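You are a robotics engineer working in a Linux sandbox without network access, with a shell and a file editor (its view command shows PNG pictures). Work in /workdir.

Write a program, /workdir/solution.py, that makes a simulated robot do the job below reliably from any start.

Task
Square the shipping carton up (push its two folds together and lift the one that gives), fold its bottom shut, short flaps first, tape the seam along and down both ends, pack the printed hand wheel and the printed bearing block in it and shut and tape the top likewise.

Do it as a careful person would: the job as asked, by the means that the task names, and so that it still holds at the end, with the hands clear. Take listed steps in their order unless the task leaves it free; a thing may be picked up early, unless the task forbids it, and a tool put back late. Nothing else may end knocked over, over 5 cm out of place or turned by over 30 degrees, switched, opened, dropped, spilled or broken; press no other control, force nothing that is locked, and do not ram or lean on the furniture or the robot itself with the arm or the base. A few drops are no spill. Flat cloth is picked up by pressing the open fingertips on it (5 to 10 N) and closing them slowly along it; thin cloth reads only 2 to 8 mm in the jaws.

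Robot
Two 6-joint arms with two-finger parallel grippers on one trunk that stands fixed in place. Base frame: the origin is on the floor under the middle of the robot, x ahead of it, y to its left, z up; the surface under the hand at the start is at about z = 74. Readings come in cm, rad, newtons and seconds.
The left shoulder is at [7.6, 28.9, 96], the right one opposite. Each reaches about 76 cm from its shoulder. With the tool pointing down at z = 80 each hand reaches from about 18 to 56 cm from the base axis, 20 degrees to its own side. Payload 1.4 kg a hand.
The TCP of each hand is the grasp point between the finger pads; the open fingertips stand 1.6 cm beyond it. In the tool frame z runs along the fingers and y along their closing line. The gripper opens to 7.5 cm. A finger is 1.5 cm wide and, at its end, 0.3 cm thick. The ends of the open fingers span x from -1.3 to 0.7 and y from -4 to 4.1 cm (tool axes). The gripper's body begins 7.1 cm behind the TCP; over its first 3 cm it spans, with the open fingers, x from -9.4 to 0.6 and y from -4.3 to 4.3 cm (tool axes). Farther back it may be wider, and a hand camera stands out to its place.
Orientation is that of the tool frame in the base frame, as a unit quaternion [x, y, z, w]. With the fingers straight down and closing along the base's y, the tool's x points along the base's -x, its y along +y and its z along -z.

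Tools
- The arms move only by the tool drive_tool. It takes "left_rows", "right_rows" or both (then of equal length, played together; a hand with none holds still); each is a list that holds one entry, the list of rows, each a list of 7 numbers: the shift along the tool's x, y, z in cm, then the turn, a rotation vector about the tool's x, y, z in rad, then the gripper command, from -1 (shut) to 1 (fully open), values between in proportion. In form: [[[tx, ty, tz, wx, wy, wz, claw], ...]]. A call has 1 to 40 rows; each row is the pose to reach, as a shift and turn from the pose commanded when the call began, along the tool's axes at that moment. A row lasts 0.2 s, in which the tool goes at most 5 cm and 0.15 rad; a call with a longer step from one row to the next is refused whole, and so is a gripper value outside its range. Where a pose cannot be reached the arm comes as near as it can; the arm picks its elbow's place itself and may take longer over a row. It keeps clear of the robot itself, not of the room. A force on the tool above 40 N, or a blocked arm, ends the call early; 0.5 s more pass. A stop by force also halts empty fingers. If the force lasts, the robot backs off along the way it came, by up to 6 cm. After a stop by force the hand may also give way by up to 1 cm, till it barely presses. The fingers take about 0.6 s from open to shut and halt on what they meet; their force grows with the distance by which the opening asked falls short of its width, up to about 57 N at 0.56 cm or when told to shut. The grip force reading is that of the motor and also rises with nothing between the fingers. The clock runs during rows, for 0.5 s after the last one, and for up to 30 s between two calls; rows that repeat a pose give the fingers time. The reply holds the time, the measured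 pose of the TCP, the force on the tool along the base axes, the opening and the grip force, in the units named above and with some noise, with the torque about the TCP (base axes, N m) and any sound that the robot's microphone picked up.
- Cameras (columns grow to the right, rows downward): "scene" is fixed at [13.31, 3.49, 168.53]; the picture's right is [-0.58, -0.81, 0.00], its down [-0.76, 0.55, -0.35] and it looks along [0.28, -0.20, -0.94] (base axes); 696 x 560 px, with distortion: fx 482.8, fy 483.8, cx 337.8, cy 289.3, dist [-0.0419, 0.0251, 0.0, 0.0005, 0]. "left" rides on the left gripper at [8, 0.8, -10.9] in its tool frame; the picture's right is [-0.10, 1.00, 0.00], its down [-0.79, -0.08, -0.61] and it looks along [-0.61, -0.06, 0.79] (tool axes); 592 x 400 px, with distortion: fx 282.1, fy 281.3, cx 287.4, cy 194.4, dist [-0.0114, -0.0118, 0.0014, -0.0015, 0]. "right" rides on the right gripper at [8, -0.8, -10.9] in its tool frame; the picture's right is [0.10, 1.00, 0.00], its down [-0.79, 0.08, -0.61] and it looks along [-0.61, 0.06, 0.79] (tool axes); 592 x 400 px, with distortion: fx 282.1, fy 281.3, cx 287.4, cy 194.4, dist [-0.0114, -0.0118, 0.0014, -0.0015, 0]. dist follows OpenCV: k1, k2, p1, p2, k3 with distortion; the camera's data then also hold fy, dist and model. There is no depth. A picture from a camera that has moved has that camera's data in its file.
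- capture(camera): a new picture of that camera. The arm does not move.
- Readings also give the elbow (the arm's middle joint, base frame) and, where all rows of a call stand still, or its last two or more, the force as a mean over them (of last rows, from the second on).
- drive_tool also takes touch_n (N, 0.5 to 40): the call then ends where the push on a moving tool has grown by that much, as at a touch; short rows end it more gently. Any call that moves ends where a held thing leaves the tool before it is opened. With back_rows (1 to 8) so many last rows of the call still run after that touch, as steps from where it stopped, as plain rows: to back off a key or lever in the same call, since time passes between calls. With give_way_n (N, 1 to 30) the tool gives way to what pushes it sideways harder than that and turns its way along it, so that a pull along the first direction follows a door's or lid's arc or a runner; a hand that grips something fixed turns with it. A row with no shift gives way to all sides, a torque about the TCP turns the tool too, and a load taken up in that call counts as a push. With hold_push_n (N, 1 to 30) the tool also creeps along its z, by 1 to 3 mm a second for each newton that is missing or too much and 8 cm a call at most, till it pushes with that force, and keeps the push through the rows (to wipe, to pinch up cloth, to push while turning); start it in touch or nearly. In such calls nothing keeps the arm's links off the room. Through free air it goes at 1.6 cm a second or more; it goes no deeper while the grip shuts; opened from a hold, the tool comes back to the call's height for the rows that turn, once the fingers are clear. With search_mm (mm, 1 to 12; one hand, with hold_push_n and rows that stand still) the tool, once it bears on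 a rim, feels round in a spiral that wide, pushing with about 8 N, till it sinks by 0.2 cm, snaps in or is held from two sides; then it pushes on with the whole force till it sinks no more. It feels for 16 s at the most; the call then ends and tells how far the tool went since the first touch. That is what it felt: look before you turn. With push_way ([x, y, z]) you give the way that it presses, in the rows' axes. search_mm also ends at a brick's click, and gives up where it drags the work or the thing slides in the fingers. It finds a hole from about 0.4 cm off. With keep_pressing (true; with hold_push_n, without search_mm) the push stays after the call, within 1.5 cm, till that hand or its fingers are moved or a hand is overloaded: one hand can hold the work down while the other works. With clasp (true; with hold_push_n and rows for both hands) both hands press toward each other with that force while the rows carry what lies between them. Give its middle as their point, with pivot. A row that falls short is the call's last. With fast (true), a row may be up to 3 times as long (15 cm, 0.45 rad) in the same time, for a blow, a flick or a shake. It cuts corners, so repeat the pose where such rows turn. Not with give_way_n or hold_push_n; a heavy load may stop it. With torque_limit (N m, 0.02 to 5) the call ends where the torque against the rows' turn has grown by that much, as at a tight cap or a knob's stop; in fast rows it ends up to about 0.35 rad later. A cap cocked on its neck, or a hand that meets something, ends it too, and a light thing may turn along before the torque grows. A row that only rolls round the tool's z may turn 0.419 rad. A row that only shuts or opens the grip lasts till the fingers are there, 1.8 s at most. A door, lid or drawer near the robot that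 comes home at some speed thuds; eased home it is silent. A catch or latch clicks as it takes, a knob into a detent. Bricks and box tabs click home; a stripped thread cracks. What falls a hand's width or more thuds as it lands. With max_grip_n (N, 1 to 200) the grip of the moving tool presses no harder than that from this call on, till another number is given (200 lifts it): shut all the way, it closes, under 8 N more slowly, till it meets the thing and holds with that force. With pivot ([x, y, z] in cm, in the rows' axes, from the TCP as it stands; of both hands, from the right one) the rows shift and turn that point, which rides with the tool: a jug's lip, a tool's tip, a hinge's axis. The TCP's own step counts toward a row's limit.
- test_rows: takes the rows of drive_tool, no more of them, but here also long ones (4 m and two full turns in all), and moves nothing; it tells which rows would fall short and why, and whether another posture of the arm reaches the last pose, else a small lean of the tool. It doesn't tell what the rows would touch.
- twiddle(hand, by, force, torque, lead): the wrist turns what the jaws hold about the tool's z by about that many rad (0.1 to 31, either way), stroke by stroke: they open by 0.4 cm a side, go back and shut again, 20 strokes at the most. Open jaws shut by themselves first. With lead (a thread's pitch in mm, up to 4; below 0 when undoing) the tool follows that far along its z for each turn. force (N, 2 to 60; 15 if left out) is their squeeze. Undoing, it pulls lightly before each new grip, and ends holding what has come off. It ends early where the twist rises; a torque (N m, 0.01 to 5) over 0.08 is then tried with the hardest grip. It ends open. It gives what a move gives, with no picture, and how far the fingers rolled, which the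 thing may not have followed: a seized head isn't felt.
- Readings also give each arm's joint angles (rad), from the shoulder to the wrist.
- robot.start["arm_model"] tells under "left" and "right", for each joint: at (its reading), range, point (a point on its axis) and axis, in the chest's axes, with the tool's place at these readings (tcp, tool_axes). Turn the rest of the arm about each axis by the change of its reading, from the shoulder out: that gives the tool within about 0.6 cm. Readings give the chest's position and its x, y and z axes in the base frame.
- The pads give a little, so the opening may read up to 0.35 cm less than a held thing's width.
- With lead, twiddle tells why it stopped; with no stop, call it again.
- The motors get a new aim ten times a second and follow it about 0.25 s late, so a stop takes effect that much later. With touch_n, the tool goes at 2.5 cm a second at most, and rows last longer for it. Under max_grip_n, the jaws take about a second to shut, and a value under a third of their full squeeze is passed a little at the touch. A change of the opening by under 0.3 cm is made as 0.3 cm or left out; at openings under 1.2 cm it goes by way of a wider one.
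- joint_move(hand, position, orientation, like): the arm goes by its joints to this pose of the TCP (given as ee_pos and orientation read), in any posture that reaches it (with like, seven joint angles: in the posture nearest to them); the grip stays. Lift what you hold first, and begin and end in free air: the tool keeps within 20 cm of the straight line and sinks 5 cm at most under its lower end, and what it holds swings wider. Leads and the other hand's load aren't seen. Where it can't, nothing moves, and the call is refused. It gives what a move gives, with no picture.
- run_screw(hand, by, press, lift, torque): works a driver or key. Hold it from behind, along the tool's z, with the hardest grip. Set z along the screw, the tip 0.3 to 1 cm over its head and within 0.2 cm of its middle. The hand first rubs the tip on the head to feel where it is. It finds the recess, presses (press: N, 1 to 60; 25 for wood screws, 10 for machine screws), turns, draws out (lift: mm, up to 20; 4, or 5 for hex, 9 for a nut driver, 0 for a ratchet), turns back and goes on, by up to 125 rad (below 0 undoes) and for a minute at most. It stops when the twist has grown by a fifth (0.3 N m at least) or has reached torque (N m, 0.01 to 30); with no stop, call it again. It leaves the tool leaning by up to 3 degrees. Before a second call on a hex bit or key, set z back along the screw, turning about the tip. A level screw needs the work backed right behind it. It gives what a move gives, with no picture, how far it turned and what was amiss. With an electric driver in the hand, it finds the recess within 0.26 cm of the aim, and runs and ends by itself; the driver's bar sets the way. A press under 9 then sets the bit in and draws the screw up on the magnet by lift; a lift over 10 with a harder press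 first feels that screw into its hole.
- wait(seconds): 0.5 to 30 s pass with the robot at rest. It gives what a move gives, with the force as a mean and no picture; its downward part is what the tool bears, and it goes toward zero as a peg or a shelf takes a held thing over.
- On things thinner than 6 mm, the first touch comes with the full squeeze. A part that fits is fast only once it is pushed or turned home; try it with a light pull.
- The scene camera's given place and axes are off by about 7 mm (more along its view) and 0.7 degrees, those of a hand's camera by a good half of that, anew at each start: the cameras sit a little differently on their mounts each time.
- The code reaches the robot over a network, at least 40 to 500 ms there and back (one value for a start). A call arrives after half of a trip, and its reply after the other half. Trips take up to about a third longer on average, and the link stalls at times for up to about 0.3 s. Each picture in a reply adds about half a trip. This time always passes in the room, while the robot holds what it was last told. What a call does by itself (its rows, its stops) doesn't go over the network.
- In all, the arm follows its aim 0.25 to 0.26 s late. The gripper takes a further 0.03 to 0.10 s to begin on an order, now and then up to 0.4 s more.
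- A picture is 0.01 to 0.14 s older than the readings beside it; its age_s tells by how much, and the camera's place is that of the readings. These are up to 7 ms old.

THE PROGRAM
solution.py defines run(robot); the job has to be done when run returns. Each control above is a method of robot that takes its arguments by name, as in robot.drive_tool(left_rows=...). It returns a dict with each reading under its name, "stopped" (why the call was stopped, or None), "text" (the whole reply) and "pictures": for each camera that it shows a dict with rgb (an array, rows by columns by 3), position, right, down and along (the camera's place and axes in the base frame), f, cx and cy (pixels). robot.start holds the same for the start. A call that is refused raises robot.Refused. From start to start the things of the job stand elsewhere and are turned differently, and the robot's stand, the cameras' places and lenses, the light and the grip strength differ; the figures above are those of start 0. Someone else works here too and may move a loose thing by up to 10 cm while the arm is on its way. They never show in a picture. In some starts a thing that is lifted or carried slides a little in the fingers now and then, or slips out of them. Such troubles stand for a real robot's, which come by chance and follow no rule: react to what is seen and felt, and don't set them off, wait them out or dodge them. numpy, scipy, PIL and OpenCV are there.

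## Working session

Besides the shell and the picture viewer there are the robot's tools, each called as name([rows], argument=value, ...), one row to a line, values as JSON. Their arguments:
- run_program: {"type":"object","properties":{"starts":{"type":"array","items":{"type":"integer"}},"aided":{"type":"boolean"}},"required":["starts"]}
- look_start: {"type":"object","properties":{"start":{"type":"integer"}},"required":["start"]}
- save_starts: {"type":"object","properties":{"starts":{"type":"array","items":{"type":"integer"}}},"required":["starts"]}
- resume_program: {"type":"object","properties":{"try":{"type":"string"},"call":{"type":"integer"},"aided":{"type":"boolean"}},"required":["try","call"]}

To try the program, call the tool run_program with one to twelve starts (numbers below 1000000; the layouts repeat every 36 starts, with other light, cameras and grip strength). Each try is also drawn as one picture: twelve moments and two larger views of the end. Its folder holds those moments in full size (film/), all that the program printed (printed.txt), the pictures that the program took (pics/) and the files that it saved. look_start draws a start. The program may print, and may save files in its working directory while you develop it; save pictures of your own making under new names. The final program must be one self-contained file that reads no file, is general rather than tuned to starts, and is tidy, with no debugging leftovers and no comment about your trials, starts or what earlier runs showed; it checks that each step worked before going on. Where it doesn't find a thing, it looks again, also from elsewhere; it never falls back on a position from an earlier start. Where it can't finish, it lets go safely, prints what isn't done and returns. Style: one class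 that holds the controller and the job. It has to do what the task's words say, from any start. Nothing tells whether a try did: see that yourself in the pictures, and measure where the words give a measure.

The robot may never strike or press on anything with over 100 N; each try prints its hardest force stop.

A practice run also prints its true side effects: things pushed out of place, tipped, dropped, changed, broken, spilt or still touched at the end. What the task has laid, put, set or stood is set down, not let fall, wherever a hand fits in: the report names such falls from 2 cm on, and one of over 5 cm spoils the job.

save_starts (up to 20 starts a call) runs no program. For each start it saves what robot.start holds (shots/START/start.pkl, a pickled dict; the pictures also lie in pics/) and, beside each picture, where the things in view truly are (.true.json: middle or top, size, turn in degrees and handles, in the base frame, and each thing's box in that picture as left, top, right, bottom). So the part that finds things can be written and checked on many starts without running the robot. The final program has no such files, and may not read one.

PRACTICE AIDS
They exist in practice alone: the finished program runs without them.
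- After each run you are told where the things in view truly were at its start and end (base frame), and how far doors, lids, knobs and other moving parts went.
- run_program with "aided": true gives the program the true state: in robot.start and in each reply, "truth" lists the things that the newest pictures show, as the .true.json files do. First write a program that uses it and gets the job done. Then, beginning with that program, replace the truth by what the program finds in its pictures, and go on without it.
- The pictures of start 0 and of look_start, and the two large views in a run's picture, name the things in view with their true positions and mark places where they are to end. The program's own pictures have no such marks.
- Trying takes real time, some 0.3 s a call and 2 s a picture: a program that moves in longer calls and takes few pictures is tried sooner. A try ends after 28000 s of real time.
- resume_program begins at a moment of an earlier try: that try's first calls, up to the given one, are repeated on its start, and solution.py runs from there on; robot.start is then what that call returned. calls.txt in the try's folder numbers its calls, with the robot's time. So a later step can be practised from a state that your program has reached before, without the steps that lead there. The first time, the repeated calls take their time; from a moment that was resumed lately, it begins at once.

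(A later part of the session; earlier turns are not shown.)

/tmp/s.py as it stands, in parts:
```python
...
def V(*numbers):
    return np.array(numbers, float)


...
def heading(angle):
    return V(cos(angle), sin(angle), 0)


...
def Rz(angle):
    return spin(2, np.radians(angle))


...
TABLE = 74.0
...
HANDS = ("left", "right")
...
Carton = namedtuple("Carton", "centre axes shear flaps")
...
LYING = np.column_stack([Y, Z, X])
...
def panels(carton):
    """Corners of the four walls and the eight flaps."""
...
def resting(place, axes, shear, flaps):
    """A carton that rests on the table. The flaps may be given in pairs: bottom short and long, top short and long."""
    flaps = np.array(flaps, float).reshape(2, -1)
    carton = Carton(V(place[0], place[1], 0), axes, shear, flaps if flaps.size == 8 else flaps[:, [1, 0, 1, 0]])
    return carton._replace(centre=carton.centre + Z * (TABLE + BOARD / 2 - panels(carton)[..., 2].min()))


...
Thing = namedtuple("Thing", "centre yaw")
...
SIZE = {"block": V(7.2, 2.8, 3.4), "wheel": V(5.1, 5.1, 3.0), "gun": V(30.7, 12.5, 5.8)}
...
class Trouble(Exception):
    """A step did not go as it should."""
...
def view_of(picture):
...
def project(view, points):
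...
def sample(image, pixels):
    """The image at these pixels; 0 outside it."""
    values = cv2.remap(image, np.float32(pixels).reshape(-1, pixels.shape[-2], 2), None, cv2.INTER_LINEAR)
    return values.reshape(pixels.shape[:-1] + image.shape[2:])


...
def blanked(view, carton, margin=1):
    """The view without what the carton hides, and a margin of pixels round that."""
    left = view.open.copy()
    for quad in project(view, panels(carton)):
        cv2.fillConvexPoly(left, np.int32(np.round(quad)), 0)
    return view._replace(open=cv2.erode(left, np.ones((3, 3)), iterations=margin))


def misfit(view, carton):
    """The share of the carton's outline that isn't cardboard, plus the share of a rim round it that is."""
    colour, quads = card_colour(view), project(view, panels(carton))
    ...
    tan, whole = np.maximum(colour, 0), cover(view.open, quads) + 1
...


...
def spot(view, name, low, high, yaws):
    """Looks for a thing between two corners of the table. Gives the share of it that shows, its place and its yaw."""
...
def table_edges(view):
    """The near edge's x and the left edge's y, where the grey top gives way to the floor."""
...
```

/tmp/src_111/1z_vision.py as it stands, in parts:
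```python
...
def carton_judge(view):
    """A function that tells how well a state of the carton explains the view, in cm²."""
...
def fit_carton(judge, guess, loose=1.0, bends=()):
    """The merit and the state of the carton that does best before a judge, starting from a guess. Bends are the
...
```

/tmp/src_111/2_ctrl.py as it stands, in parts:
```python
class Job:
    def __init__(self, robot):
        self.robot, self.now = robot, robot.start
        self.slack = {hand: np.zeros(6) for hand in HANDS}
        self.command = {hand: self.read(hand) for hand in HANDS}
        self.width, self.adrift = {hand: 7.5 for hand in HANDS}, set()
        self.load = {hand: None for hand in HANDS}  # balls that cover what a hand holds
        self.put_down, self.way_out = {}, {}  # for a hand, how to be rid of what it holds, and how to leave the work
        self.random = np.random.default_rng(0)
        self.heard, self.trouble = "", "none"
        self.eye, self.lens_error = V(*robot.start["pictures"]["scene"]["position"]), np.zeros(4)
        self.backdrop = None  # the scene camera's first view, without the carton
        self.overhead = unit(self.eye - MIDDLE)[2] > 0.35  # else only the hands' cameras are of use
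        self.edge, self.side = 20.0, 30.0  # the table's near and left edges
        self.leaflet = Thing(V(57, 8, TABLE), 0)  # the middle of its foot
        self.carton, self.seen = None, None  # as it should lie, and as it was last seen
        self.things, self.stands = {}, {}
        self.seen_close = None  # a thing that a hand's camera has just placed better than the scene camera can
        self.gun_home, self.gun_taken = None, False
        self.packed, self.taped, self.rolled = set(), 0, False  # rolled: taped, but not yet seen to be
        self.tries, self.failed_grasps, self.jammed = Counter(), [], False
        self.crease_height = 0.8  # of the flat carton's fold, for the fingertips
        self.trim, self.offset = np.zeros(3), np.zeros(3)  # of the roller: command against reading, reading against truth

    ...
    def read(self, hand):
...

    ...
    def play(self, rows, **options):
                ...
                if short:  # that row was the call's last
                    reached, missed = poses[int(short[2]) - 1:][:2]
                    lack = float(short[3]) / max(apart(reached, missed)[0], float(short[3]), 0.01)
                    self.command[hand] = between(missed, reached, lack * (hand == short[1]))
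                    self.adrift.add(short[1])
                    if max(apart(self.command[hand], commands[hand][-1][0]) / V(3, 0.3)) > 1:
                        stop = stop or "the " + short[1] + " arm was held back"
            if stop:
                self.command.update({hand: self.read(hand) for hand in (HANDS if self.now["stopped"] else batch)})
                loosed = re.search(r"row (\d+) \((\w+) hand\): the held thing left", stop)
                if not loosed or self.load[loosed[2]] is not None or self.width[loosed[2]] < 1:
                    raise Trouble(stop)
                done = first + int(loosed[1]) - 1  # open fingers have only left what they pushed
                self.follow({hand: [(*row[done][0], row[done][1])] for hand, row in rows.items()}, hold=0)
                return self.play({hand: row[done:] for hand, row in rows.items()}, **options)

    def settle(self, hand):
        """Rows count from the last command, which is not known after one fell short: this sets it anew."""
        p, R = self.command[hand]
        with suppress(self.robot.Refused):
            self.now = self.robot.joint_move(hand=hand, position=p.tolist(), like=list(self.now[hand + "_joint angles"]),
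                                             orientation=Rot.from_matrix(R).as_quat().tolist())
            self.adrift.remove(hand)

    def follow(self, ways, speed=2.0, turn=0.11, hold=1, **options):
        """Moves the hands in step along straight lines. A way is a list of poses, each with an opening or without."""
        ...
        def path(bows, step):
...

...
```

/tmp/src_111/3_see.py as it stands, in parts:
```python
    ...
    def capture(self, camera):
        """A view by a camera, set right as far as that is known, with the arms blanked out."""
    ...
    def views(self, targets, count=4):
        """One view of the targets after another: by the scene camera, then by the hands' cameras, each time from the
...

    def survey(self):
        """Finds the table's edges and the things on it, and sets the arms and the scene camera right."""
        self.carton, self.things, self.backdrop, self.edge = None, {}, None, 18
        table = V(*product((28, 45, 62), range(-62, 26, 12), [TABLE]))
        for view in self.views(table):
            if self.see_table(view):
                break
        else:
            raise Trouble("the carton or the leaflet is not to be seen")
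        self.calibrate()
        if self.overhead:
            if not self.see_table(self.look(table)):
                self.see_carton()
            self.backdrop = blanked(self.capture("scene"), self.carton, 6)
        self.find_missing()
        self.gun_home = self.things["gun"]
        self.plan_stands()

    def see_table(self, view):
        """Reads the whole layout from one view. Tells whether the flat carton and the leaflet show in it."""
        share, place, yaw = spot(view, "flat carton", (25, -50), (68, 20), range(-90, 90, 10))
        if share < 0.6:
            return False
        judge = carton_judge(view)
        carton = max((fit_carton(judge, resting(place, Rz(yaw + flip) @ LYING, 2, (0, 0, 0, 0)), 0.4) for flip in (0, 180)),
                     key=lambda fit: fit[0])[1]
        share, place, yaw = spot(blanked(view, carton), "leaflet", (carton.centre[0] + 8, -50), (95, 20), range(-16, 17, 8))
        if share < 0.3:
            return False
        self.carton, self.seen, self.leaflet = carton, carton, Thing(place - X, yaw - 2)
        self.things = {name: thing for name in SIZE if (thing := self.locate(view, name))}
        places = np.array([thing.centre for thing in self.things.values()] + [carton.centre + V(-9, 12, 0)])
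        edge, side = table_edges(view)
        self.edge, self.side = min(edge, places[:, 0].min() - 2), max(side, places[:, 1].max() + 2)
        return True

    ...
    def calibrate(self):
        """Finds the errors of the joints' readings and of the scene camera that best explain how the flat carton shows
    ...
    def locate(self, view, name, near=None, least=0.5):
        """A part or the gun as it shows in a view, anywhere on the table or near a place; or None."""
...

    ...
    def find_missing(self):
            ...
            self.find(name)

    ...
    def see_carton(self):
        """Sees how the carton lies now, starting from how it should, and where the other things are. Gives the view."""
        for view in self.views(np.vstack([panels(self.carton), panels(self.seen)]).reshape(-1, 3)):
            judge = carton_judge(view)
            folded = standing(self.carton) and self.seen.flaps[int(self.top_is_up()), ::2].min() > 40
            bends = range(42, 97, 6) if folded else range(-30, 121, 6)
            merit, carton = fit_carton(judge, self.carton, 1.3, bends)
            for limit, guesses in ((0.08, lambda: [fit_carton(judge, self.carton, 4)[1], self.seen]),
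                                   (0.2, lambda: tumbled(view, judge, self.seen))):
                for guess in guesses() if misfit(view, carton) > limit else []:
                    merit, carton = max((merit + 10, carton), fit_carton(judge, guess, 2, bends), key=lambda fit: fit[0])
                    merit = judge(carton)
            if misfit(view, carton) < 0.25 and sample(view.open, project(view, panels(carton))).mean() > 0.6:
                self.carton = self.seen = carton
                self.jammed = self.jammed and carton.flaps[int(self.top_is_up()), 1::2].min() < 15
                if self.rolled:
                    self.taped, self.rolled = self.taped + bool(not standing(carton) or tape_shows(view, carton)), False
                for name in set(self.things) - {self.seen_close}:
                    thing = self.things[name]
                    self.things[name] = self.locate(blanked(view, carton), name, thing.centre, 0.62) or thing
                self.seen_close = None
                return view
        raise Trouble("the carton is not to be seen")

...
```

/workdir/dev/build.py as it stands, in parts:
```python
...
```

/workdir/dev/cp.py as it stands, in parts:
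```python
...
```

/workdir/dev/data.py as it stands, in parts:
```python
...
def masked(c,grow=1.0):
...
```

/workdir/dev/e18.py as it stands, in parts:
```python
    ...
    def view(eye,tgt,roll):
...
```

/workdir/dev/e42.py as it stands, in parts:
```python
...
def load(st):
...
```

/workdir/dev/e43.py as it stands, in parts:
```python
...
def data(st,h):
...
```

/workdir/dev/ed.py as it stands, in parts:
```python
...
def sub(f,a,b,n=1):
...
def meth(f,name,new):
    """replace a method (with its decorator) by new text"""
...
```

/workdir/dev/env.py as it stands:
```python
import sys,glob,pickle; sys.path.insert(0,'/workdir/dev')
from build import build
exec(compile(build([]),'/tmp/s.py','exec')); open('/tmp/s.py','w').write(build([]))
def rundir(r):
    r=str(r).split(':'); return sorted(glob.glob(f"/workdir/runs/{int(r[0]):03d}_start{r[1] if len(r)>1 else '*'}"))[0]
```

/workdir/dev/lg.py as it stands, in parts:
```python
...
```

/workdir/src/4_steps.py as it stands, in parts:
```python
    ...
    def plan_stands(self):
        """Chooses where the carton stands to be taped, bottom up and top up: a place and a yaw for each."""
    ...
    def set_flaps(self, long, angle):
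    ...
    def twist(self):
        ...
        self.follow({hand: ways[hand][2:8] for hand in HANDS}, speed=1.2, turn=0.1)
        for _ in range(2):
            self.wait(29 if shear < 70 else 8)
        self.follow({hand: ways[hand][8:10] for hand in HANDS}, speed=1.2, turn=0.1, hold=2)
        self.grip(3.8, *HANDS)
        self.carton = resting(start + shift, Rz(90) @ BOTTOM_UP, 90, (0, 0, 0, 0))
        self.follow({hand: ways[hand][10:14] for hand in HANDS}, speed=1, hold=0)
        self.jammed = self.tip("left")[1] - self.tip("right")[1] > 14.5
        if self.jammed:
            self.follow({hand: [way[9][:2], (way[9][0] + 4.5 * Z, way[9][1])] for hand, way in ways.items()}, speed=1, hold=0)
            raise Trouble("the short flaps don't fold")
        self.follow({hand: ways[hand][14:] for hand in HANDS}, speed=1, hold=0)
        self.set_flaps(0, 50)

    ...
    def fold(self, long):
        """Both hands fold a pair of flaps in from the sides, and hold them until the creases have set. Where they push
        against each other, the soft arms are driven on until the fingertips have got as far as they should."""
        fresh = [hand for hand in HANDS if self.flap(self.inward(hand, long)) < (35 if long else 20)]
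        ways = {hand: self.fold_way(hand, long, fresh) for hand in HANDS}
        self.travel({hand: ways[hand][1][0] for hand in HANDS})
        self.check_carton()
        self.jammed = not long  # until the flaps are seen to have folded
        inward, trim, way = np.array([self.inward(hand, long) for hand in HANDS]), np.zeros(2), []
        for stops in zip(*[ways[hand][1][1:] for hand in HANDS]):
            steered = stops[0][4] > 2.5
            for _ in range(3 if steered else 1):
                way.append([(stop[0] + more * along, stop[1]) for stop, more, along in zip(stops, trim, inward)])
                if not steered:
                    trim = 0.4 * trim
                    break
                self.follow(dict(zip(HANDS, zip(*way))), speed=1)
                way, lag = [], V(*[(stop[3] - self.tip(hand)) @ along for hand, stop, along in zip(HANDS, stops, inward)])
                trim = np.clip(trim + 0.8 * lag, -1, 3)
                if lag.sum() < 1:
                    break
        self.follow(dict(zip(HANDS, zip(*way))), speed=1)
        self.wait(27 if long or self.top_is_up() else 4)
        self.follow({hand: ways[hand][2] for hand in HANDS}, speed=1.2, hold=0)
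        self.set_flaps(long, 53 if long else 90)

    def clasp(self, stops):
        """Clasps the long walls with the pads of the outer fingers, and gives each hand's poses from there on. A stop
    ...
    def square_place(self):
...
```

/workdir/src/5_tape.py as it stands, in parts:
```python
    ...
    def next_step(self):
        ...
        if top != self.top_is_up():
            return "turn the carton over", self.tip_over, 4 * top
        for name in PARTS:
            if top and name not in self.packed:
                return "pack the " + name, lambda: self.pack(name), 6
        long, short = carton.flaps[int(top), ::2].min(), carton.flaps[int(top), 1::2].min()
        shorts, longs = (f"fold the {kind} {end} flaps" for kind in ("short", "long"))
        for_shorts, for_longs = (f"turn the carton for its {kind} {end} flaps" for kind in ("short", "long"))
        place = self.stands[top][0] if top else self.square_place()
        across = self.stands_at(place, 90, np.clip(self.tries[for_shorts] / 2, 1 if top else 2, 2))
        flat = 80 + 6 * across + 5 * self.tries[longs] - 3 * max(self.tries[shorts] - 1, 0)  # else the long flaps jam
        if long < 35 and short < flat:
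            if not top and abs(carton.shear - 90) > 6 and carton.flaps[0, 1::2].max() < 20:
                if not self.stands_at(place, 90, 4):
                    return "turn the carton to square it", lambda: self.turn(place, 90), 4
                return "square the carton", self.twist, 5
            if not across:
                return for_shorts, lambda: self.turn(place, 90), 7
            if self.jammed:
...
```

```bash
cd /workdir && python3 - <<'EOF'
import sys; sys.path.insert(0,'dev')
from ed import *
f='src/2_ctrl.py'
sub(f,'''                self.command.update({hand: self.read(hand) for hand in (HANDS if self.now["stopped"] else batch)})
''','''                for hand in HANDS if self.now["stopped"] else batch:
                    self.command[hand] = self.read(hand)
                    self.adrift.add(hand)
''')
sub(f,'''"""Rows count from the last command, which is not known after one fell short: this sets it anew."""''','''"""Rows count from the last command, which is only roughly known after a stop: this sets it anew."""''')
sub(f,"        self.tries, self.failed_grasps, self.jammed = Counter(), [], False\n","        self.tries, self.failed_grasps = Counter(), []\n        self.jammed, self.short_folds = False, 0  # the short flaps: barred by a long one, and how often pushed in\n")
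f='src/4_steps.py'
sub(f,'''                self.follow(dict(zip(HANDS, zip(*way))), speed=1)
                way, lag''','''                self.follow(dict(zip(HANDS, zip(*way))), speed=1)
                if max(V(*self.now[hand + "_wrist_force"]) @ along for hand, along in zip(HANDS, inward)) < -21:
                    raise Trouble("the flaps jam")
                way, lag''')
sub(f,'''        self.set_flaps(long, 53 if long else 90)
''','''        self.set_flaps(long, 53 if long else 90)
        self.short_folds += 1
''')
sub(f,'''        self.jammed = not long  # until the flaps are seen to have folded
''','''        self.jammed = not long  # until the flaps are seen to have folded
        self.short_folds *= not long
''')
sub(f,"        self.short_folds += 1\n","        self.short_folds += not long\n")
f='src/5_tape.py'
sub(f,"flat = 80 + 6 * across + 5 * self.tries[longs] - 3 * max(self.tries[shorts] - 1, 0)  # else the long flaps jam",
"flat = 80 + 6 * across + 5 * self.tries[longs] - 2.5 * self.short_folds * (self.short_folds - 1)  # or the long ones jam")
sub(f,'''            if self.jammed:
                return f"spread the long {end} flaps", self.spread, 3
            return shorts, lambda: self.fold(0), 7''','''            if self.jammed or (short < 15 and 3.5 < carton.flaps[int(top), ::2].max() and not self.tries[spread]):
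                return spread, self.spread, 4
            return shorts, lambda: self.fold(0), 10''')
sub(f,'''        place = self.stands[top][0] if top else self.square_place()
''','''        spread, place = f"spread the long {end} flaps", self.stands[top][0] if top else self.square_place()
''')
EOF
grep -h "fold the short\|SEEN" runs/111_start13*/log.txt | grep -B1 "STEP.*fold the short" | grep SEEN | sed 's/.*fl=//; s/ mis.*//' | tr '\n' ';'
```

```text
0 53 -0 48|0 0 0 0;90 90 90 90|-1 2 -0 -2;1 52 -1 46|0 0 0 0;90 90 90 90|-2 -3 1 0;90 90 90 90|-2 90 1 86;2 44 -2 42|0 0 0 0;1 44 -1 51|0 0 0 0;90 90 90 90|1 0 0 -0;-1 54 1 45|0 0 0 0;-0 86 1 98|0 0 0 0;90 90 90 90|1 -1 -2 -1;0 44 -2 48|0 0 0 0;90 90 90 90|-1 -0 -0 -1;-3 44 2 49|0 0 0 0;90 90 90 90|1 0 -2 -2;90 90 90 90|1 90 -4 72;90 90 90 90|1 91 -3 72;90 90 90 90|1 89 -3 72;90 90 90 90|1 90 -3 72;90 90 90 90|1 84 -3 72;2 50 -0 50|0 0 0 0;1 93 -1 84|0 0 0 0;90 90 90 90|-2 -2 2 1;0 56 -0 48|0 0 0 0;90 90 90 90|-0 -0 -4 -2;0 50 1 47|0 0 0 0;90 90 90 90|-0 1 2 -1;
```

```bash
cd /workdir && cat src/1z_vision.py
```

```text
# Pictures. The tints are logarithms, measured against the grey of the table. Open is 0 where an arm is in the way,
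# new is 0 where the background shows as it did at first.
View = namedtuple("View", "eye axes lens dist red yellow bright open new")


def ramp(x, zero, one):
    return np.clip((x - zero) / (one - zero), 0, 1)


def blurred(image, sigma):
    return cv2.GaussianBlur(np.float32(image), (0, 0), sigma)


def view_of(picture):
    r, g, b = np.moveaxis(np.log(blurred(picture["rgb"], 0.7) + 4), -1, 0)
    tints, glare = np.array([r - g, g - b, g]), picture["rgb"].max(-1) > 250
    grey = (np.abs(tints[0]) + np.abs(tints[1]) < 0.4) & (g >= np.median(g[~glare])) & ~glare
    tints -= np.median(tints[:, grey if grey.any() else ~glare], axis=1)[:, None, None]
    return View(V(*picture["position"]), np.column_stack([picture[axis] for axis in ("right", "down", "along")]),
                V(picture["f"], picture.get("fy", picture["f"]), picture["cx"], picture["cy"]),
                picture.get("dist", np.zeros(5)), *tints, np.ones_like(g), np.ones_like(g))


def against(view, backdrop):
    change = np.abs(np.subtract(view[4:7], backdrop[4:7])).T @ V(2, 2, 1)
    return view._replace(new=np.float32(1 - ramp(blurred(change.T, 0.8), 0.22, 0.1) * backdrop.open))


def depth(view, points):
    return (points - view.eye) @ view.axes[:, 2]


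def project(view, points):
    x, y, z = np.moveaxis((points - view.eye) @ view.axes, -1, 0)
    x, y = x / np.maximum(z, 0.5), y / np.maximum(z, 0.5)
    (k1, k2, p1, p2, k3), r = view.dist, np.minimum(x * x + y * y, 2)
    gain = 1 + r * (k1 + r * (k2 + r * k3))
    return np.stack([x * gain + 2 * p1 * x * y + p2 * (r + 2 * x * x),
                     y * gain + 2 * p2 * x * y + p1 * (r + 2 * y * y)], -1) * view.lens[:2] + view.lens[2:]


def sample(image, pixels):
    """The image at these pixels; 0 outside it."""
    values = cv2.remap(image, np.float32(pixels).reshape(-1, pixels.shape[-2], 2), None, cv2.INTER_LINEAR)
    return values.reshape(pixels.shape[:-1] + image.shape[2:])


def cover(evidence, outlines):
    """The sum of the evidence within the convex hulls of these sets of pixels."""
    low = np.maximum(np.min([outline.min(0) for outline in outlines], 0), 0).astype(int)
    high = np.maximum(np.max([outline.max(0) for outline in outlines], 0) + 2, 0).astype(int)
    part = evidence[low[1]:high[1], low[0]:high[0]]
    if not part.size:
        return 0.0
    mask = np.zeros((3 * part.shape[0], 3 * part.shape[1]), np.uint8)
    for outline in outlines:
        cv2.fillConvexPoly(mask, cv2.convexHull(np.int32(16 * (3 * (outline - low) + 1))), 255, shift=4)
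    return float((cv2.resize(mask, part.shape[::-1], interpolation=cv2.INTER_AREA) * part).sum()) / 255


def climb(merit, start, spread, rounds=16, crowd=36):
    """The best merit near a start and its parameters, found by drawing ever nearer to the best of a crowd of guesses."""
    random, spread = np.random.default_rng(0), V(*spread)
    middle, scatter, best = np.zeros(len(spread)), np.eye(len(spread)), (merit(V(*start)), V(*start))
    weights = np.log((crowd // 4 + 1) / np.arange(1, crowd // 4 + 1))
    weights /= weights.sum()
    for _ in range(rounds):
        guesses = random.multivariate_normal(middle, scatter, crowd)
        merits = V(*[merit(start + guess * spread) for guess in guesses])
        top = guesses[np.argsort(-merits)[:len(weights)]]
        best = max(best, (merits.max(), start + top[0] * spread), key=lambda option: option[0])
        scatter = 0.5 * scatter + 0.45 * ((top - middle).T * weights) @ (top - middle)
        middle = weights @ top
    return best


def card_colour(view):
    """From -1 to 1: how much each pixel speaks for cardboard."""
    warm, hue = view.red + view.yellow, view.red - 0.65 * view.yellow
    tan = ramp(warm - 0.12 * np.clip(view.bright, 0, 1), 0.12, 0.3)
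    odd = np.maximum(np.maximum(ramp(hue, 0.07, 0.15), ramp(hue, -0.18, -0.3)), ramp(warm, 0.75, 0.9))
    evidence = tan * (1 - 1.5 * odd) - (1 - tan) * (0.15 + 0.85 * ramp(view.bright, -1.6, -0.8))
    return np.float32(np.minimum(evidence, 2 * view.new - 1) * view.open)


def contrast(view, sigma=1.1):
    """For each pixel, the strength of the edge there times the cosine and the sine of twice its direction."""
    dx, dy = (cv2.Sobel(np.float32(view.bright), -1, *order) / 8 for order in ((1, 0), (0, 1)))
    doubled = blurred(np.dstack([dy * dy - dx * dx, -2 * dx * dy]), sigma)
    size = np.linalg.norm(doubled, axis=-1) + 1e-9
    strength = np.sqrt(size) / (np.sqrt(size) + 0.03) * view.open * cv2.dilate(view.new, np.ones((3, 3)))
    return np.float32(doubled * (strength / size)[..., None])


def edge_merit(view, edges, quads):
    """How well the edges of these parallelograms show, as far as they don't hide each other; in pixels."""
    share = ((np.arange(8) + 0.5) / 8)[:, None]
    first, second = quads.reshape(-1, 1, 3), np.roll(quads, 1, 1).reshape(-1, 1, 3)
    points = first + share * (second - first)
    sides = np.stack([quads[:, 1] - quads[:, 0], quads[:, 3] - quads[:, 0]], 1)
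    inverses = np.linalg.inv(np.concatenate([sides, unit(np.cross(sides[:, 0], sides[:, 1]))[:, None]], 1))
    eye, local = (view.eye - quads[:, :1]) @ inverses, (points.reshape(-1, 3) - quads[:, :1]) @ inverses
    hit = local + (eye - local) * (local[..., 2:] / (local[..., 2:] - eye[..., 2:] + 1e-9))
    hidden = ((local[..., 2] * np.sign(eye[..., 2]) < -0.08) & (np.abs(hit[..., :2] - 0.5).max(-1) < 0.49)).any(0)
    pixels = project(view, points)
    dx, dy = (pixels[:, -1] - pixels[:, 0]).T * 8 / 7
    length = np.hypot(dx, dy) + 1e-6
    shown = (sample(edges, pixels) * np.column_stack([dx * dx - dy * dy, 2 * dx * dy])[:, None]).sum(-1) / length[:, None]
    shown = np.maximum(shown, 0) - 0.15 * length[:, None] * sample(view.open, pixels)
    return shown.ravel() @ ~hidden / 8


def carton_judge(view):
    """A function that tells how well a state of the carton explains the view, in cm²."""
    colour, edges = card_colour(view), contrast(view)
    size = np.linalg.norm(view.eye - MIDDLE) / view.lens[0]

    def judge(carton):
        quads = panels(carton)
        return size ** 2 * cover(colour, project(view, quads)) + 1.5 * size * edge_merit(view, edges, quads)
    return judge


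def fit_carton(judge, guess, loose=1.0, bends=()):
    """The merit and the state of the carton that does best before a judge, starting from a guess. Bends are the
    angles that its upper flaps may have taken."""
    up = int(guess.axes[2, 2] > 0)
    free = [] if not bends or not standing(guess) else [0, 2] if guess.flaps[up, ::2].min() > 35 else [0, 1, 2, 3]

    def state(x):
        angles = guess.flaps.copy()
        angles[up, free] += x[4:]
        return resting(guess.centre[:2] + x[:2], Rz(x[2]) @ guess.axes, np.clip(guess.shear + x[3], 2, 178), angles)

    def merit(x):
        unfolded = (guess.flaps[up, free] > 40) & (guess.flaps[up, free] + x[4:] < 35)
        return judge(state(x)) - np.minimum(0.015 * x[4:] ** 2, 14).sum() - 10 * unfolded.sum()
    best, x = climb(merit, np.zeros(4 + len(free)), (loose, loose, 4 * loose, 6 * (guess.shear > 8), *[0] * len(free)), 12)
    if free:
        for k in 2 * list(range(len(free))):
            x = max((np.r_[x[:4 + k], angle - guess.flaps[up, free[k]], x[5 + k:]] for angle in bends), key=merit)
        best, x = climb(merit, x, (0.3, 0.3, 1.5, 3, *[3] * len(free)), 12)
    return best, state(x)


def tumbled(view, judge, carton):
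    """The three likeliest ways in which the carton may have come to lie after a fall. Small turns are preferred."""
    places = V(*product(np.arange(-24, 25, 2), np.arange(-24, 25, 2), [0])) + carton.centre * V(1, 1, 0) + (TABLE + 8) * Z
    around = V(*product((-7, 0, 7), (-7, 0, 7), (-4, 4)))
    place = places[np.argmax(sample(card_colour(view), project(view, places[:, None] + around)).sum(1))]
    lying = [R @ spin for R in (LYING, Rx(180) @ LYING) for spin in (np.eye(3), Rz(carton.shear))]
    guesses = [resting(place[:2] + shift, Rz(yaw) @ R, carton.shear, carton.flaps)
               for R in [np.eye(3), BOTTOM_UP] + lying for yaw in range(0, 360, 20) for shift in product((-3, 0, 3), repeat=2)]
    return sorted(guesses, key=lambda guess: 15 * apart(guess, carton)[1] - judge(guess))[:3]


def blanked(view, carton, margin=1):
    """The view without what the carton hides, and a margin of pixels round that."""
    left = view.open.copy()
    for quad in project(view, panels(carton)):
        cv2.fillConvexPoly(left, np.int32(np.round(quad)), 0)
    return view._replace(open=cv2.erode(left, np.ones((3, 3)), iterations=margin))


def misfit(view, carton):
    """The share of the carton's outline that isn't cardboard, plus the share of a rim round it that is."""
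    colour, quads = card_colour(view), project(view, panels(carton))
    grown = (quads[:, :, None] + 2 * view.lens[0] / depth(view, carton.centre) * V(*product((-1, 1), (-1, 1)))).reshape(12, -1, 2)
    tan, whole = np.maximum(colour, 0), cover(view.open, quads) + 1
    return cover(np.maximum(-colour, 0), quads) / whole + (cover(tan, grown) - cover(tan, quads)) / whole


def tape_shows(view, carton):
    """Tells whether the upper seam is redder than the flaps beside it, or shinier, all along."""
    points = carton.centre + WALL * Z + V(*product(np.arange(-9, 10, 1.5), (-5, -1, 0, 1, 5), [0])) @ carton.axes.T
    pixels, stripe = project(view, points.reshape(-1, 5, 3)), V(-3, 2, 2, 2, -3) / 6
    redder, brighter = (sample(np.float32(tint), pixels) @ stripe for tint in (view.red, view.bright))
    return np.mean(redder + 0.4 * np.maximum(brighter, 0) > 0.05) > 0.8


def sighting(view, carton):
    """The flat carton, moved and turned in space until it fits a view whose own pose is in doubt."""
    judge = carton_judge(view)

    def moved(x):
        return carton._replace(centre=carton.centre + x[:3], axes=Rot.from_rotvec(np.radians(x[3:])).as_matrix() @ carton.axes)
    x = np.zeros(6)
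    for spread in ((2, 2, 2, 2, 2, 3), (0.4, 0.4, 0.4, 1.5, 1.5, 1)):
        x = climb(lambda x: judge(moved(x)), x, spread, 18)[1]
    return moved(x)


def hued(view, share):
    """From -1 to 1, for a colour that each pixel has to this share. Dark pixels say little."""
    return np.float32((share - (1 - share) * (0.2 + 0.8 * ramp(view.bright, -1.6, -0.8))) * view.open)


def green(view):
    return hued(view, ramp(-view.red, 0.15, 0.35) * ramp(view.yellow, -0.1, 0.1))


def yellow(view):
    return hued(view, ramp(view.yellow - 1.5 * np.abs(view.red), 0.2, 0.45))


def red(view):
    return hued(view, ramp(view.red - np.abs(view.yellow), 0.2, 0.45))


def red_or_orange(view):
    return hued(view, ramp(2 * view.red + np.maximum(view.yellow, 0), 0.7, 1.0) * ramp(view.red, 0.2, 0.3))


def printed(view):
    """Small patches that are warmer in colour than what lies round them."""
    window = np.ones((int(view.lens[0] / 6),) * 2, np.uint8)
    return hued(view, ramp(cv2.morphologyEx(blurred(view.red + view.yellow, 2), cv2.MORPH_TOPHAT, window), 0.07, 0.15))


def brick(xs, ys, zs):
    return V(*product(xs, ys, zs))


def drum(x, y, radius, zs):
    return V(*[V(x, y, z) + radius * heading(angle) for angle in range(0, 360, 24) for z in zs])


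# How things look: colours, each with the convex bodies that have it, from the table under the thing's middle.
HANDLE, LEAN = brick((-15.3, -2.3), (-3, -0.7), (1.1, 4.5)), 26.6
LOOKS = {
    "block": [(green, [brick((-3.6, 3.6), (-1.4, 1.4), (0, 0.8)), drum(0, 1.7, 1.7, (-1.4, 1.4))[:, [0, 2, 1]]])],
    "wheel": [(yellow, [drum(0, 0, 2.5, (0, 1.8)), drum(0, 0, 0.9, (1.8, 3))])],
    "gun": [(red, [HANDLE, drum(3.6, 0.75, 3.7, (5.5,))]), (red_or_orange, [HANDLE, drum(3.6, 0.75, 5.4, (0.5, 5.4))])],
    "flat carton": [(card_colour, [brick((x, x + 12.4), (y, y + 12.2), (0.6,)) for x in (-12.4, 0) for y in (-18.3, -6.1, 6.1)])],
    "leaflet": [(printed, [brick((0,), (y - 4.2, y + 4.2), zs) @ Ry(LEAN).T
                           for y in (-15.4, -5.1, 5.1, 15.4) for zs in ((3.5, 10.5), (16, 24))])]}

YAWS = {"block": range(-90, 90, 20), "wheel": [0], "gun": range(-180, 180, 15)}


def spot(view, name, low, high, yaws):
    """Looks for a thing between two corners of the table. Gives the share of it that shows, its place and its yaw."""
    looks = [(colour(view), bodies) for colour, bodies in LOOKS[name]]
    size = np.ptp(np.vstack(looks[0][1]), axis=0).max()
    step = 0.6 + size / 30
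    places = V(*product(np.arange(low[0], high[0], step), np.arange(low[1], high[1], step), [TABLE]))
    probes = [np.vstack([body.mean(0) + share * (body[::len(body) // 9 + 1] - body.mean(0)) for body in bodies for share in (0.3, 0.75)])
              for _, bodies in looks]
    scores = [sum(sample(evidence, project(view, places[:, None] + points @ Rz(yaw).T)).mean(1)
                  for (evidence, _), points in zip(looks, probes)) for yaw in yaws]
    turn, place = np.unravel_index(np.argmax(scores), np.shape(scores))

    def merit(x, looks=looks):
        return sum(cover(evidence, [project(view, V(x[0], x[1], TABLE) + body @ Rz(x[2]).T) for body in bodies])
                   for evidence, bodies in looks)
    best, x = climb(merit, V(*places[place, :2], yaws[turn]), (step, step, np.ptp(yaws[:2]) / 2), 12, 24)

    def area(body):
        return cv2.contourArea(cv2.convexHull(np.float32(project(view, V(x[0], x[1], TABLE) + body @ Rz(x[2]).T))))
    framed = merit(x, [(np.ones_like(view.open), bodies) for _, bodies in looks])
    if name == "gun":  # only its handle tells how it is turned
        share = min(best / max(framed, 2.5 * area(HANDLE), 30), 1.6 * merit(x, [(looks[0][0], [HANDLE])]) / max(area(HANDLE), 30))
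    else:
        share = best / max(framed, 0.4 * sum(area(body) for _, bodies in looks for body in bodies), 30)
    return share, V(x[0], x[1], TABLE), x[2]


def table_edges(view):
    """The near edge's x and the left edge's y, where the grey top gives way to the floor."""
    warm = view.red + view.yellow
    top = ramp(np.abs(warm), 0.25, 0.15) * ramp(view.bright, -1.1, -0.7)
    floor = np.maximum(ramp(view.red - 0.5 * view.yellow, 0.1, 0.18) * ramp(view.yellow, 0.05, 0.15), ramp(view.bright, -0.9, -1.3))
    xs, ys = np.arange(12, 60, 0.25), np.arange(-70, 45, 0.25)
    pixels = project(view, V(*product(xs, ys, [TABLE])).reshape(len(xs), -1, 3))
    top, floor = (sample(np.float32(image * view.open), pixels) for image in (top, floor))
    near = (floor[:-6] * top[6:]).sum(1) + (floor[:-6] * top[3:-3]).sum(1)
    edge = xs[np.argmax(near * (xs[:-6] < 42)) + 2]
    left = ((floor[:, 6:] * top[:, :-6]).T + (floor[:, 6:] * top[:, 3:-3]).T) @ (xs > edge)
    return edge, ys[np.argmax(left * (ys[:-6] > 0)) + 4]
```

```bash
cd /workdir && ls -d runs/*start105; python3 dev/lg.py 100:105 0 2 r | head -30; ls runs/100_start105 | head -20; cat shots/105/pics/*scene.json | head -c 600
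```

```text
runs/090_start105
runs/100_start105
runs/109_start105
# STEP 0 find the things call 0
# PLAN edge 23.06086125308161 side 8.720555090541186 leaflet [52.5 2.5 74] -14 lens [0 0] st 39,-15,-40 39,-9,-40
# STEP 1 open the flat carton call 17
# CLOSE block [45.8 24.1 75.7] -41 [-0.2 -0.3 0]
# TEXT right hand out of reach, approached as far as the arm can: row 14 (row 14: the arm would meet the robot's body; short by 0.6 cm and 0.017 rad)  | [34.9 -8.2 74.6] +b y9 sh=3 0 0 0 -0|-0 0 0 -0
# T1 open the flat carton @28: the right arm was held back open_up>slide_along
# LOOSE
# TEXT right hand out of reach, approached as far as the arm can: row 6 (row 6: joint 4 at its end (1 is at the shoulder); short by 1.0 cm and 0.035 rad)
# SEEN c=[34.2 -10.4 74.4] up=+b yaw=9 tilsh=2 fl=0 0 0 0|0 0 0 0 mis0.02 ERR [0.2 -0.8] 2 sh-0 gun[-1.4 -0.2] wheel[-1.2 -0.8]
# STEP 2 open the flat carton call 36
# CLOSE wheel [35.2 21 75.5] 0 [-0.9 -0.6 0]
[40] l6 [33.9 19.8 77.7] F[1 -1.5 5.1] w7.48 STOP stopped in row 5 (left hand): the force on the tool passed its limit at 56 N (the readings are from after the stop); the
# T2 open the flat carton @40: stopped in row 5 (left hand): the force on the tool passed its limit at 56 open_up>make_room>clear_away>store>pick
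# LOOSE
# SEEN c=[33.3 -10.3 74.4] up=+b yaw=8 tilsh=2 fl=0 0 0 0|0 0 0 0 mis0.04 ERR [-0.7 -0.7] 1 sh-0 gun[0.7 -0.8] wheel[-0.8 -0.7]
calls.txt
cap003_right.pkl
cap007_left.pkl
cap011_right.pkl
cap014_left.pkl
cap017_left.pkl
cap019_left.pkl
cap036_right.pkl
cap039_left.pkl
cap046_right.pkl
cap049_left.pkl
cap063_right.pkl
cap070_right.pkl
cap105_right.pkl
cap140_right.pkl
cap174_right.pkl
cap181_right.pkl
cap217_right.pkl
cap253_right.pkl
cap264_right.pkl
{"position": [-22.94, 170.36, 115.02], "right": [-0.9449, -0.3273, 0.0], "down": [-0.0453, 0.1307, -0.9904], "along": [0.3241, -0.9358, -0.1383], "f": 732.0, "cx": 337.8, "cy": 289.3, "fy": 733.6, "dist": [-0.0419, 0.0251, 0.0, 0.0005, 0], "model": "radial", "age_s": 0.052}
```

```bash
cd /workdir && cat runs/109_start105/log.txt | cut -c1-200 | grep -v "^ *c=" | head -40; ls runs/109_start105; python3 dev/cp.py 109:105 $(ls runs/109_start105 | grep cap | head -4 | cut -c4-6); python3 - <<'EOF'
import json,glob,numpy as np
rows=[]
for d in glob.glob('/workdir/shots/*'):
    f=glob.glob(d+'/pics/*scene.json')
    if f:
        j=json.load(open(f[0])); e=np.array(j['position'])-np.array([43,-10,82]); rows.append((round(e[2]/np.linalg.norm(e),2),d.split('/')[-1]))
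print(len(rows),sorted(rows)[:12])
EOF
```

```text
  # STEP 0 find the things call 0
[1] drive t=2.9 r9 [ 26.1 -30.2 102. ] F[ 1.4 -0.5  1.3] w7.5 
[2] wait t=4.4 
[3] captu t=None 
[4] drive t=9.6 r7 [ 30.1 -48.4  97.1] F[-2.8  0.7 -0.7] w7.5 
[5] drive t=13.2 l13 [ 28.9  16.9 102. ] F[-0.5 -0.2 -0.2] w7.5 
[6] wait t=14.6 
[7] captu t=None 
[8] drive t=20.6 l11 [29.9 48.  97. ] F[-3.9 -1.7 -0.7] w7.5 
[9] drive t=22.5 r5 [ 31.  -36.8 102. ] F[ 1.6 -0.6  0.3] w7.5 
[10] wait t=24.0 
[11] captu t=None 
[12] drive t=32.1 l15 [21.6  1.3 98.9] F[-0.5  1.1  0.2] w0.0 
[13] wait t=33.6 
[14] captu t=None 
  # SIGHT [ 4.1 11.4 -5.8] [-0.4 -3.2 -1.4] mis0.24
[15] drive t=38.3 l6 [15.7 -5.5 98.8] F[-0.1  2.2  0. ] w0.0 
[16] wait t=39.8 
[17] captu t=None 
  # SIGHT [11.6 14.7 -4.7] [-3.7 15.  -1.5] mis0.12
[18] drive t=46.0 l11 [28.8  4.1 98.8] F[ 1.9 -1.7  0.4] w0.0 
[19] wait t=47.4 
[20] captu t=None 
  # SIGHT [ 8.3  5.1 -1. ] [-8.7 -6.  -8.2] mis0.21
[21] drive t=53.4 l9 [10.5  5.1 99. ] F[ 1.4 -2.8  1.2] w0.0 
[22] wait t=54.9 
[23] captu t=None 
  # SIGHT [13.  11.7  6.8] [-6.6 11.7 -5.9] mis0.09
[24] drive t=60.8 l10 [25.1 -6.9 93.3] F[-2.7  4.7 -0.7] w0.0 
[25] wait t=62.2 
[26] captu t=None 
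  # SIGHT [16.7 17.6 -5.1] [-18.5   3.5  12. ] mis0.05
[27] drive t=70.8 l20 [32.3 51.5 98.4] F[3.2 2.7 0.5] w0.0 
[28] drive t=74.5 r9 [ 19.1 -20.1 100. ] F[-0.3  0.7 -0.9] w0.0 
[29] wait t=76.0 
[30] captu t=None 
  # SIGHT [9.4 2.4 7.1] [ 0.9 11.8  2.1] mis0.19
[31] drive t=80.7 r7 [ 23.  -33.2  98.7] F[ 1.7 -0.4  0.6] w0.0 
[32] wait t=82.2 
[33] captu t=None 
calls.txt
cap003_right.pkl
cap007_left.pkl
cap011_right.pkl
cap014_left.pkl
cap017_left.pkl
cap020_left.pkl
cap023_left.pkl
cap026_left.pkl
cap030_right.pkl
cap033_right.pkl
cap036_right.pkl
cap039_right.pkl
cap042_right.pkl
cap043_scene.pkl
cap047_left.pkl
cap050_left.pkl
cap054_right.pkl
film
film.png
log.txt
pics
printed.txt
solution.py
state000.pkl
state054.pkl
136 [(np.float64(0.17), '105'), (np.float64(0.53), '4'), (np.float64(0.59), '197'), (np.float64(0.6), '179'), (np.float64(0.65), '125'), (np.float64(0.65), '146'), (np.float64(0.7), '2'), (np.float64(0.72), '195'), (np.float64(0.77), '138'), (np.float64(0.77), '17'), (np.float64(0.78), '176'), (np.float64(0.83), '118')]
```

View /tmp/a.png

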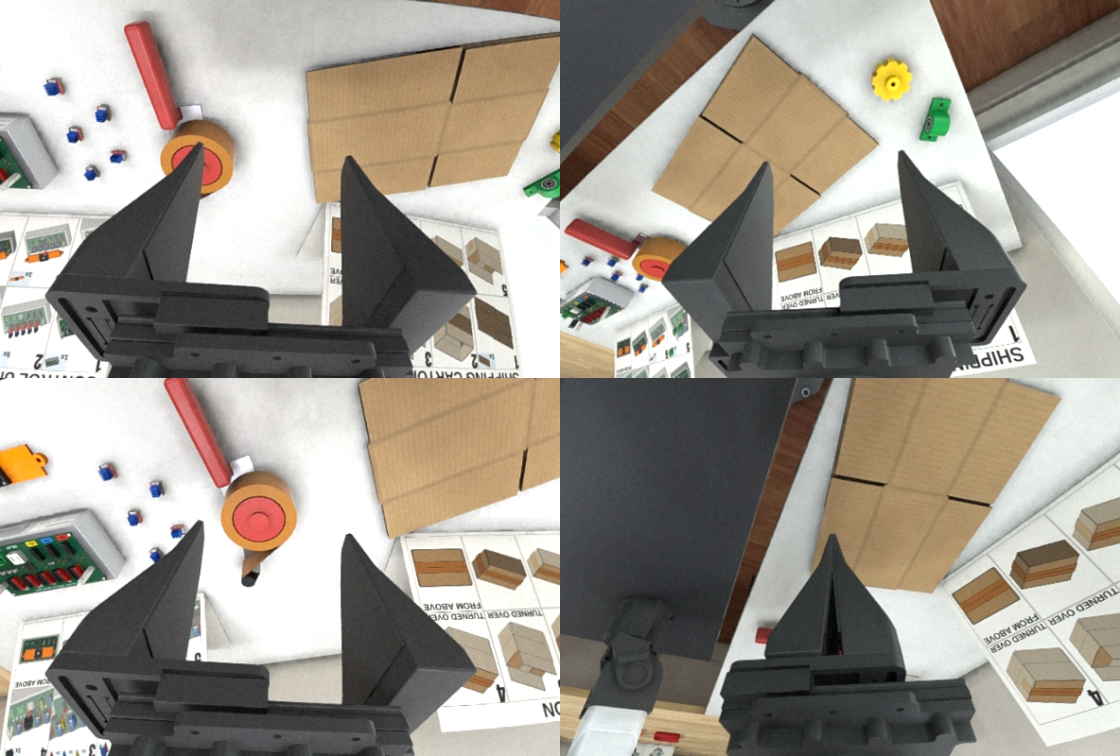

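```bash
cd /workdir && cat dev/data.py | head -40; cat > dev/e60.py <<'EOF'
exec(open('/workdir/dev/env.py').read())
import json
t=json.load(open(glob.glob('/workdir/shots/105/pics/*scene.true.json')[0])); t=t['things'] if isinstance(t,dict) else t
for x in t:
    if x['name'] in ('shipping carton inside','shipping carton') or 'leaflet' in x['name'] or 'sheet' in x['name'] or 'gun' in x['name']: print(x['name'],x.get('centre'),x.get('yaw'),x.get('top'))
for f in sorted(glob.glob(rundir('109:105')+'/cap*'))[:5]+sorted(glob.glob(rundir('100:105')+'/cap*'))[:4]:
    d=pickle.load(open(f,'rb')); view=view_of(d['pic'])
    share, place, yaw = spot(view, "flat carton", (25, -50), (68, 20), range(-90, 90, 10))
    c=resting(place, Rz(yaw) @ LYING, 2, (0, 0, 0, 0))
    s2,p2,y2 = spot(blanked(view,c), "leaflet", (place[0]+8, -50), (95, 20), range(-16, 17, 8))
    print(f[-30:],round(share,2),place.round(1),round(yaw),'in',sample(view.open,project(view,panels(c))).mean().round(2),'mis',round(misfit(view,c),2),'| leaf',round(s2,2),p2.round(1),round(y2),table_edges(view))
EOF
python3 dev/e60.py
```

```text
exec(open('/workdir/dev/env.py').read())
def caps(runs=("081","088"),cam="scene"):
    for r in runs:
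        for d in sorted(glob.glob(f"/workdir/runs/{r}_start*")):
            for f in sorted(glob.glob(d+f"/cap*_{cam}.pkl")):
                c=pickle.load(open(f,'rb')); c['file']=f; c['start']=int(d.split('start')[-1]); c['id']=f"{r}:{c['start']}:{f.split('cap')[-1][:3]}"; yield c
def sheet(ims,cols,path='/tmp/a.png'):
    while len(ims)%cols: ims.append(ims[0]*0)
    cv2.imwrite(path,np.vstack([np.hstack(ims[i:i+cols]) for i in range(0,len(ims),cols)])[...,::-1])
def proj(pic,P):
    d=(np.asarray(P,float)-pic['position'])@np.column_stack([pic['right'],pic['down'],pic['along']])
    x,y=d[...,0]/d[...,2],d[...,1]/d[...,2]; k1,k2,p1,p2,k3=pic['dist']; r=x*x+y*y; g=1+r*(k1+r*(k2+r*k3))
    return np.stack([pic['cx']+pic['f']*(x*g+2*p1*x*y+p2*(r+2*x*x)),pic['cy']+pic['fy']*(y*g+p1*(r+2*y*y)+2*p2*x*y)],-1)
def crop(pic,centre,cm=22,size=200,img=None):
    u,v=proj(pic,centre); s=cm*pic['f']/((centre-pic['position'])@pic['along'])*2/size
    M=np.array([[s,0,u-s*size/2],[0,s,v-s*size/2]])
    return cv2.warpAffine(pic['rgb'] if img is None else img,M,(size,size),flags=cv2.WARP_INVERSE_MAP|cv2.INTER_LINEAR),lambda uv:(uv-M[:,2])/s
def truec(c):
    if not c['true']: return None
    t=Carton(*c['true']); f=np.where(np.isnan(t.flaps),c['flaps'],t.flaps)
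    return t._replace(flaps=f[:,[1,0,3,2]] if int(c['id'][:3])<=88 else f)
def start_pics(rng=range(36)):
    for s in rng:
        S=pickle.load(open(f'/workdir/shots/{s}/start.pkl','rb')); yield s,S
def masked(c,grow=1.0):
    v=view_of(c['pic'])
    for h in HANDS:
        M,Rr=arm_balls(h,c['q'][h],c['width'][h],c['load'][h])
        for u,r in zip(project(v,M),(Rr+grow)*v.lens[0]/np.maximum(depth(v,M),1)): cv2.circle(v.open,tuple(np.int32(u)),int(r),0,-1)
    return v
def drawc(im,f,view,carton,col=(255,0,0)):
    for q in panels(carton): cv2.polylines(im,[np.int32(16*f(project(view,q)))],True,col,1,cv2.LINE_AA,4)
shipping carton [35.1, 2.4, 74.2] -77.0 None
shipping carton inside None -77.0 [31.0, 1.4, 81.8]
carton leaflet [65.8, 1.4, 87.3] -100.0 None
/109_start105/cap003_right.pkl 0.85 [34.7 -5.3 74. ] 15 in 0.96 mis 0.05 | leaf -0.06 [53.5  2.3 74. ] -12 (np.float64(17.75), np.float64(23.0))
s/109_start105/cap007_left.pkl 0.71 [36.6 -4.9 74. ] 12 in 1.0 mis 0.12 | leaf -0.27 [57.   3.6 74. ] -21 (np.float64(19.0), np.float64(29.75))
/109_start105/cap011_right.pkl 0.77 [ 29.5 -12.1  74. ] -75 in 0.57 mis 0.03 | leaf 0.41 [53.6  2.5 74. ] -13 (np.float64(33.25), np.float64(-69.0))
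s/109_start105/cap014_left.pkl 0.88 [37.1 -5.7 74. ] 12 in 0.88 mis 0.04 | leaf 0.19 [57.2  3.1 74. ] -12 (np.float64(19.0), np.float64(1.5))
s/109_start105/cap017_left.pkl 0.83 [37.4 -5.6 74. ] 12 in 1.0 mis 0.06 | leaf 0.32 [56.2  2.5 74. ] -15 (np.float64(20.5), np.float64(23.5))
/100_start105/cap003_right.pkl 0.85 [34.6 -5.2 74. ] 16 in 0.96 mis 0.05 | leaf -0.06 [53.4  2.3 74. ] -12 (np.float64(17.5), np.float64(23.0))
s/100_start105/cap007_left.pkl 0.71 [36.6 -4.9 74. ] 11 in 1.0 mis 0.13 | leaf -0.27 [56.9  3.6 74. ] -21 (np.float64(19.0), np.float64(29.75))
/100_start105/cap011_right.pkl 0.77 [ 29.5 -12.1  74. ] -75 in 0.58 mis 0.03 | leaf 0.42 [53.6  2.5 74. ] -13 (np.float64(33.25), np.float64(-69.0))
s/100_start105/cap014_left.pkl 0.7 [36.6 -4.9 74. ] 12 in 1.0 mis 0.13 | leaf -0.24 [52.9 -6.1 74. ] -16 (np.float64(19.0), np.float64(29.75))
```

```bash
cd /workdir && python3 - <<'EOF'
import sys; sys.path.insert(0,'dev')
from ed import *
f='src/3_see.py'
meth(f,'survey','''    def survey(self):
        """Finds the table's edges and the things on it, and sets the arms and the scene camera right."""
        self.carton, self.things, self.backdrop, self.edge = None, {}, None, 18
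        self.see_layout()
        self.calibrate()
        self.see_layout()
        if self.overhead:
            self.backdrop = blanked(self.capture("scene"), self.carton, 6)
        self.find_missing()
        self.gun_home = self.things["gun"]
        self.plan_stands()

    def see_layout(self):
        found = False
        for view in self.views(V(*product((28, 45, 62), range(-62, 26, 12), [TABLE])), 7):
            found = found or self.see_table(view)
            if found:
                low = (self.carton.centre[0] + 8, -50)
                share, place, yaw = spot(blanked(view, self.carton), "leaflet", low, (95, 20), range(-16, 17, 8))
                if share > 0.3:
                    self.leaflet = Thing(place - X, yaw - 2)
                    return
        raise Trouble("the " + ("leaflet" if found else "carton") + " is not to be seen")
''')
meth(f,'see_table','''    def see_table(self, view):
        """Reads the flat carton, the loose things and the table's edges from a view, if the whole carton shows in it."""
        share, place, yaw = spot(view, "flat carton", (25, -50), (68, 20), range(-90, 90, 10))
        guesses = [resting(place, Rz(yaw + flip) @ LYING, 2, (0, 0, 0, 0)) for flip in (0, 180)]
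        if share < 0.6 or in_sight(view, guesses[0]) < 0.75:
            return False
        judge = carton_judge(view)
        self.carton = self.seen = max((fit_carton(judge, guess, 0.4) for guess in guesses), key=lambda fit: fit[0])[1]
        self.things = {name: thing for name in SIZE if (thing := self.locate(view, name))}
        places = np.array([thing.centre for thing in self.things.values()] + [self.carton.centre + V(-9, 12, 0)])
        edge, side = table_edges(view)
        self.edge, self.side = min(edge, places[:, 0].min() - 2), max(side, places[:, 1].max() + 2)
        return True
''')
sub(f,"sample(view.open, project(view, panels(carton))).mean() > 0.6:","in_sight(view, carton) > 0.6:")
sub('src/1z_vision.py','''def misfit(view''','''def in_sight(view, carton):
    return sample(view.open, project(view, panels(carton))).mean()


def misfit(view''')
EOF
cat > dev/e61.py <<'EOF'
exec(open('/workdir/dev/data.py').read())
out=[]
for d in sorted(glob.glob('/workdir/runs/1[01]*_start*')):
    fs=sorted(glob.glob(d+'/cap*_scene.pkl'))
    if not fs or not glob.glob(d+'/state000.pkl'): continue
    for f in fs[:1]:
        c=pickle.load(open(f,'rb'))
        if c['true']:
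            t=Carton(*c['true'])._replace(flaps=np.zeros((2,4))); out.append((round(float(in_sight(masked(c),t)),2),d[-12:]))
print(len(out),sorted(out)[:8])
import json
out=[]
for d in glob.glob('/workdir/shots/*'):
    S=pickle.load(open(d+'/start.pkl','rb')); t=json.load(open(glob.glob(d+'/pics/*scene.true.json')[0])); t=t['things'] if isinstance(t,dict) else t
    x=[x for x in t if x['name']=='shipping carton']
    if not x: print('none',d); continue
    a=-heading(x[0]['yaw']); c=resting(V(*x[0]['centre'])-7.7*a,Rz(x[0]['yaw']+90)@LYING,2,(0,0,0,0))
    out.append((round(float(in_sight(view_of(S['pictures']['scene']),c)),2),d.split('/')[-1]))
print(sorted(out)[:8])
EOF
python3 dev/e61.py; python3 dev/build.py
```

```text
66 [(1.0, '100_start101'), (1.0, '100_start107'), (1.0, '100_start108'), (1.0, '100_start110'), (1.0, '100_start125'), (1.0, '100_start146'), (1.0, '100_start179'), (1.0, '100_start195')]
none /workdir/shots/3
none /workdir/shots/26
none /workdir/shots/151
none /workdir/shots/163
none /workdir/shots/187
none /workdir/shots/118
none /workdir/shots/7
none /workdir/shots/209
none /workdir/shots/115
none /workdir/shots/129
none /workdir/shots/16
[(1.0, '0'), (1.0, '1'), (1.0, '10'), (1.0, '105'), (1.0, '11'), (1.0, '112'), (1.0, '113'), (1.0, '114')]
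```

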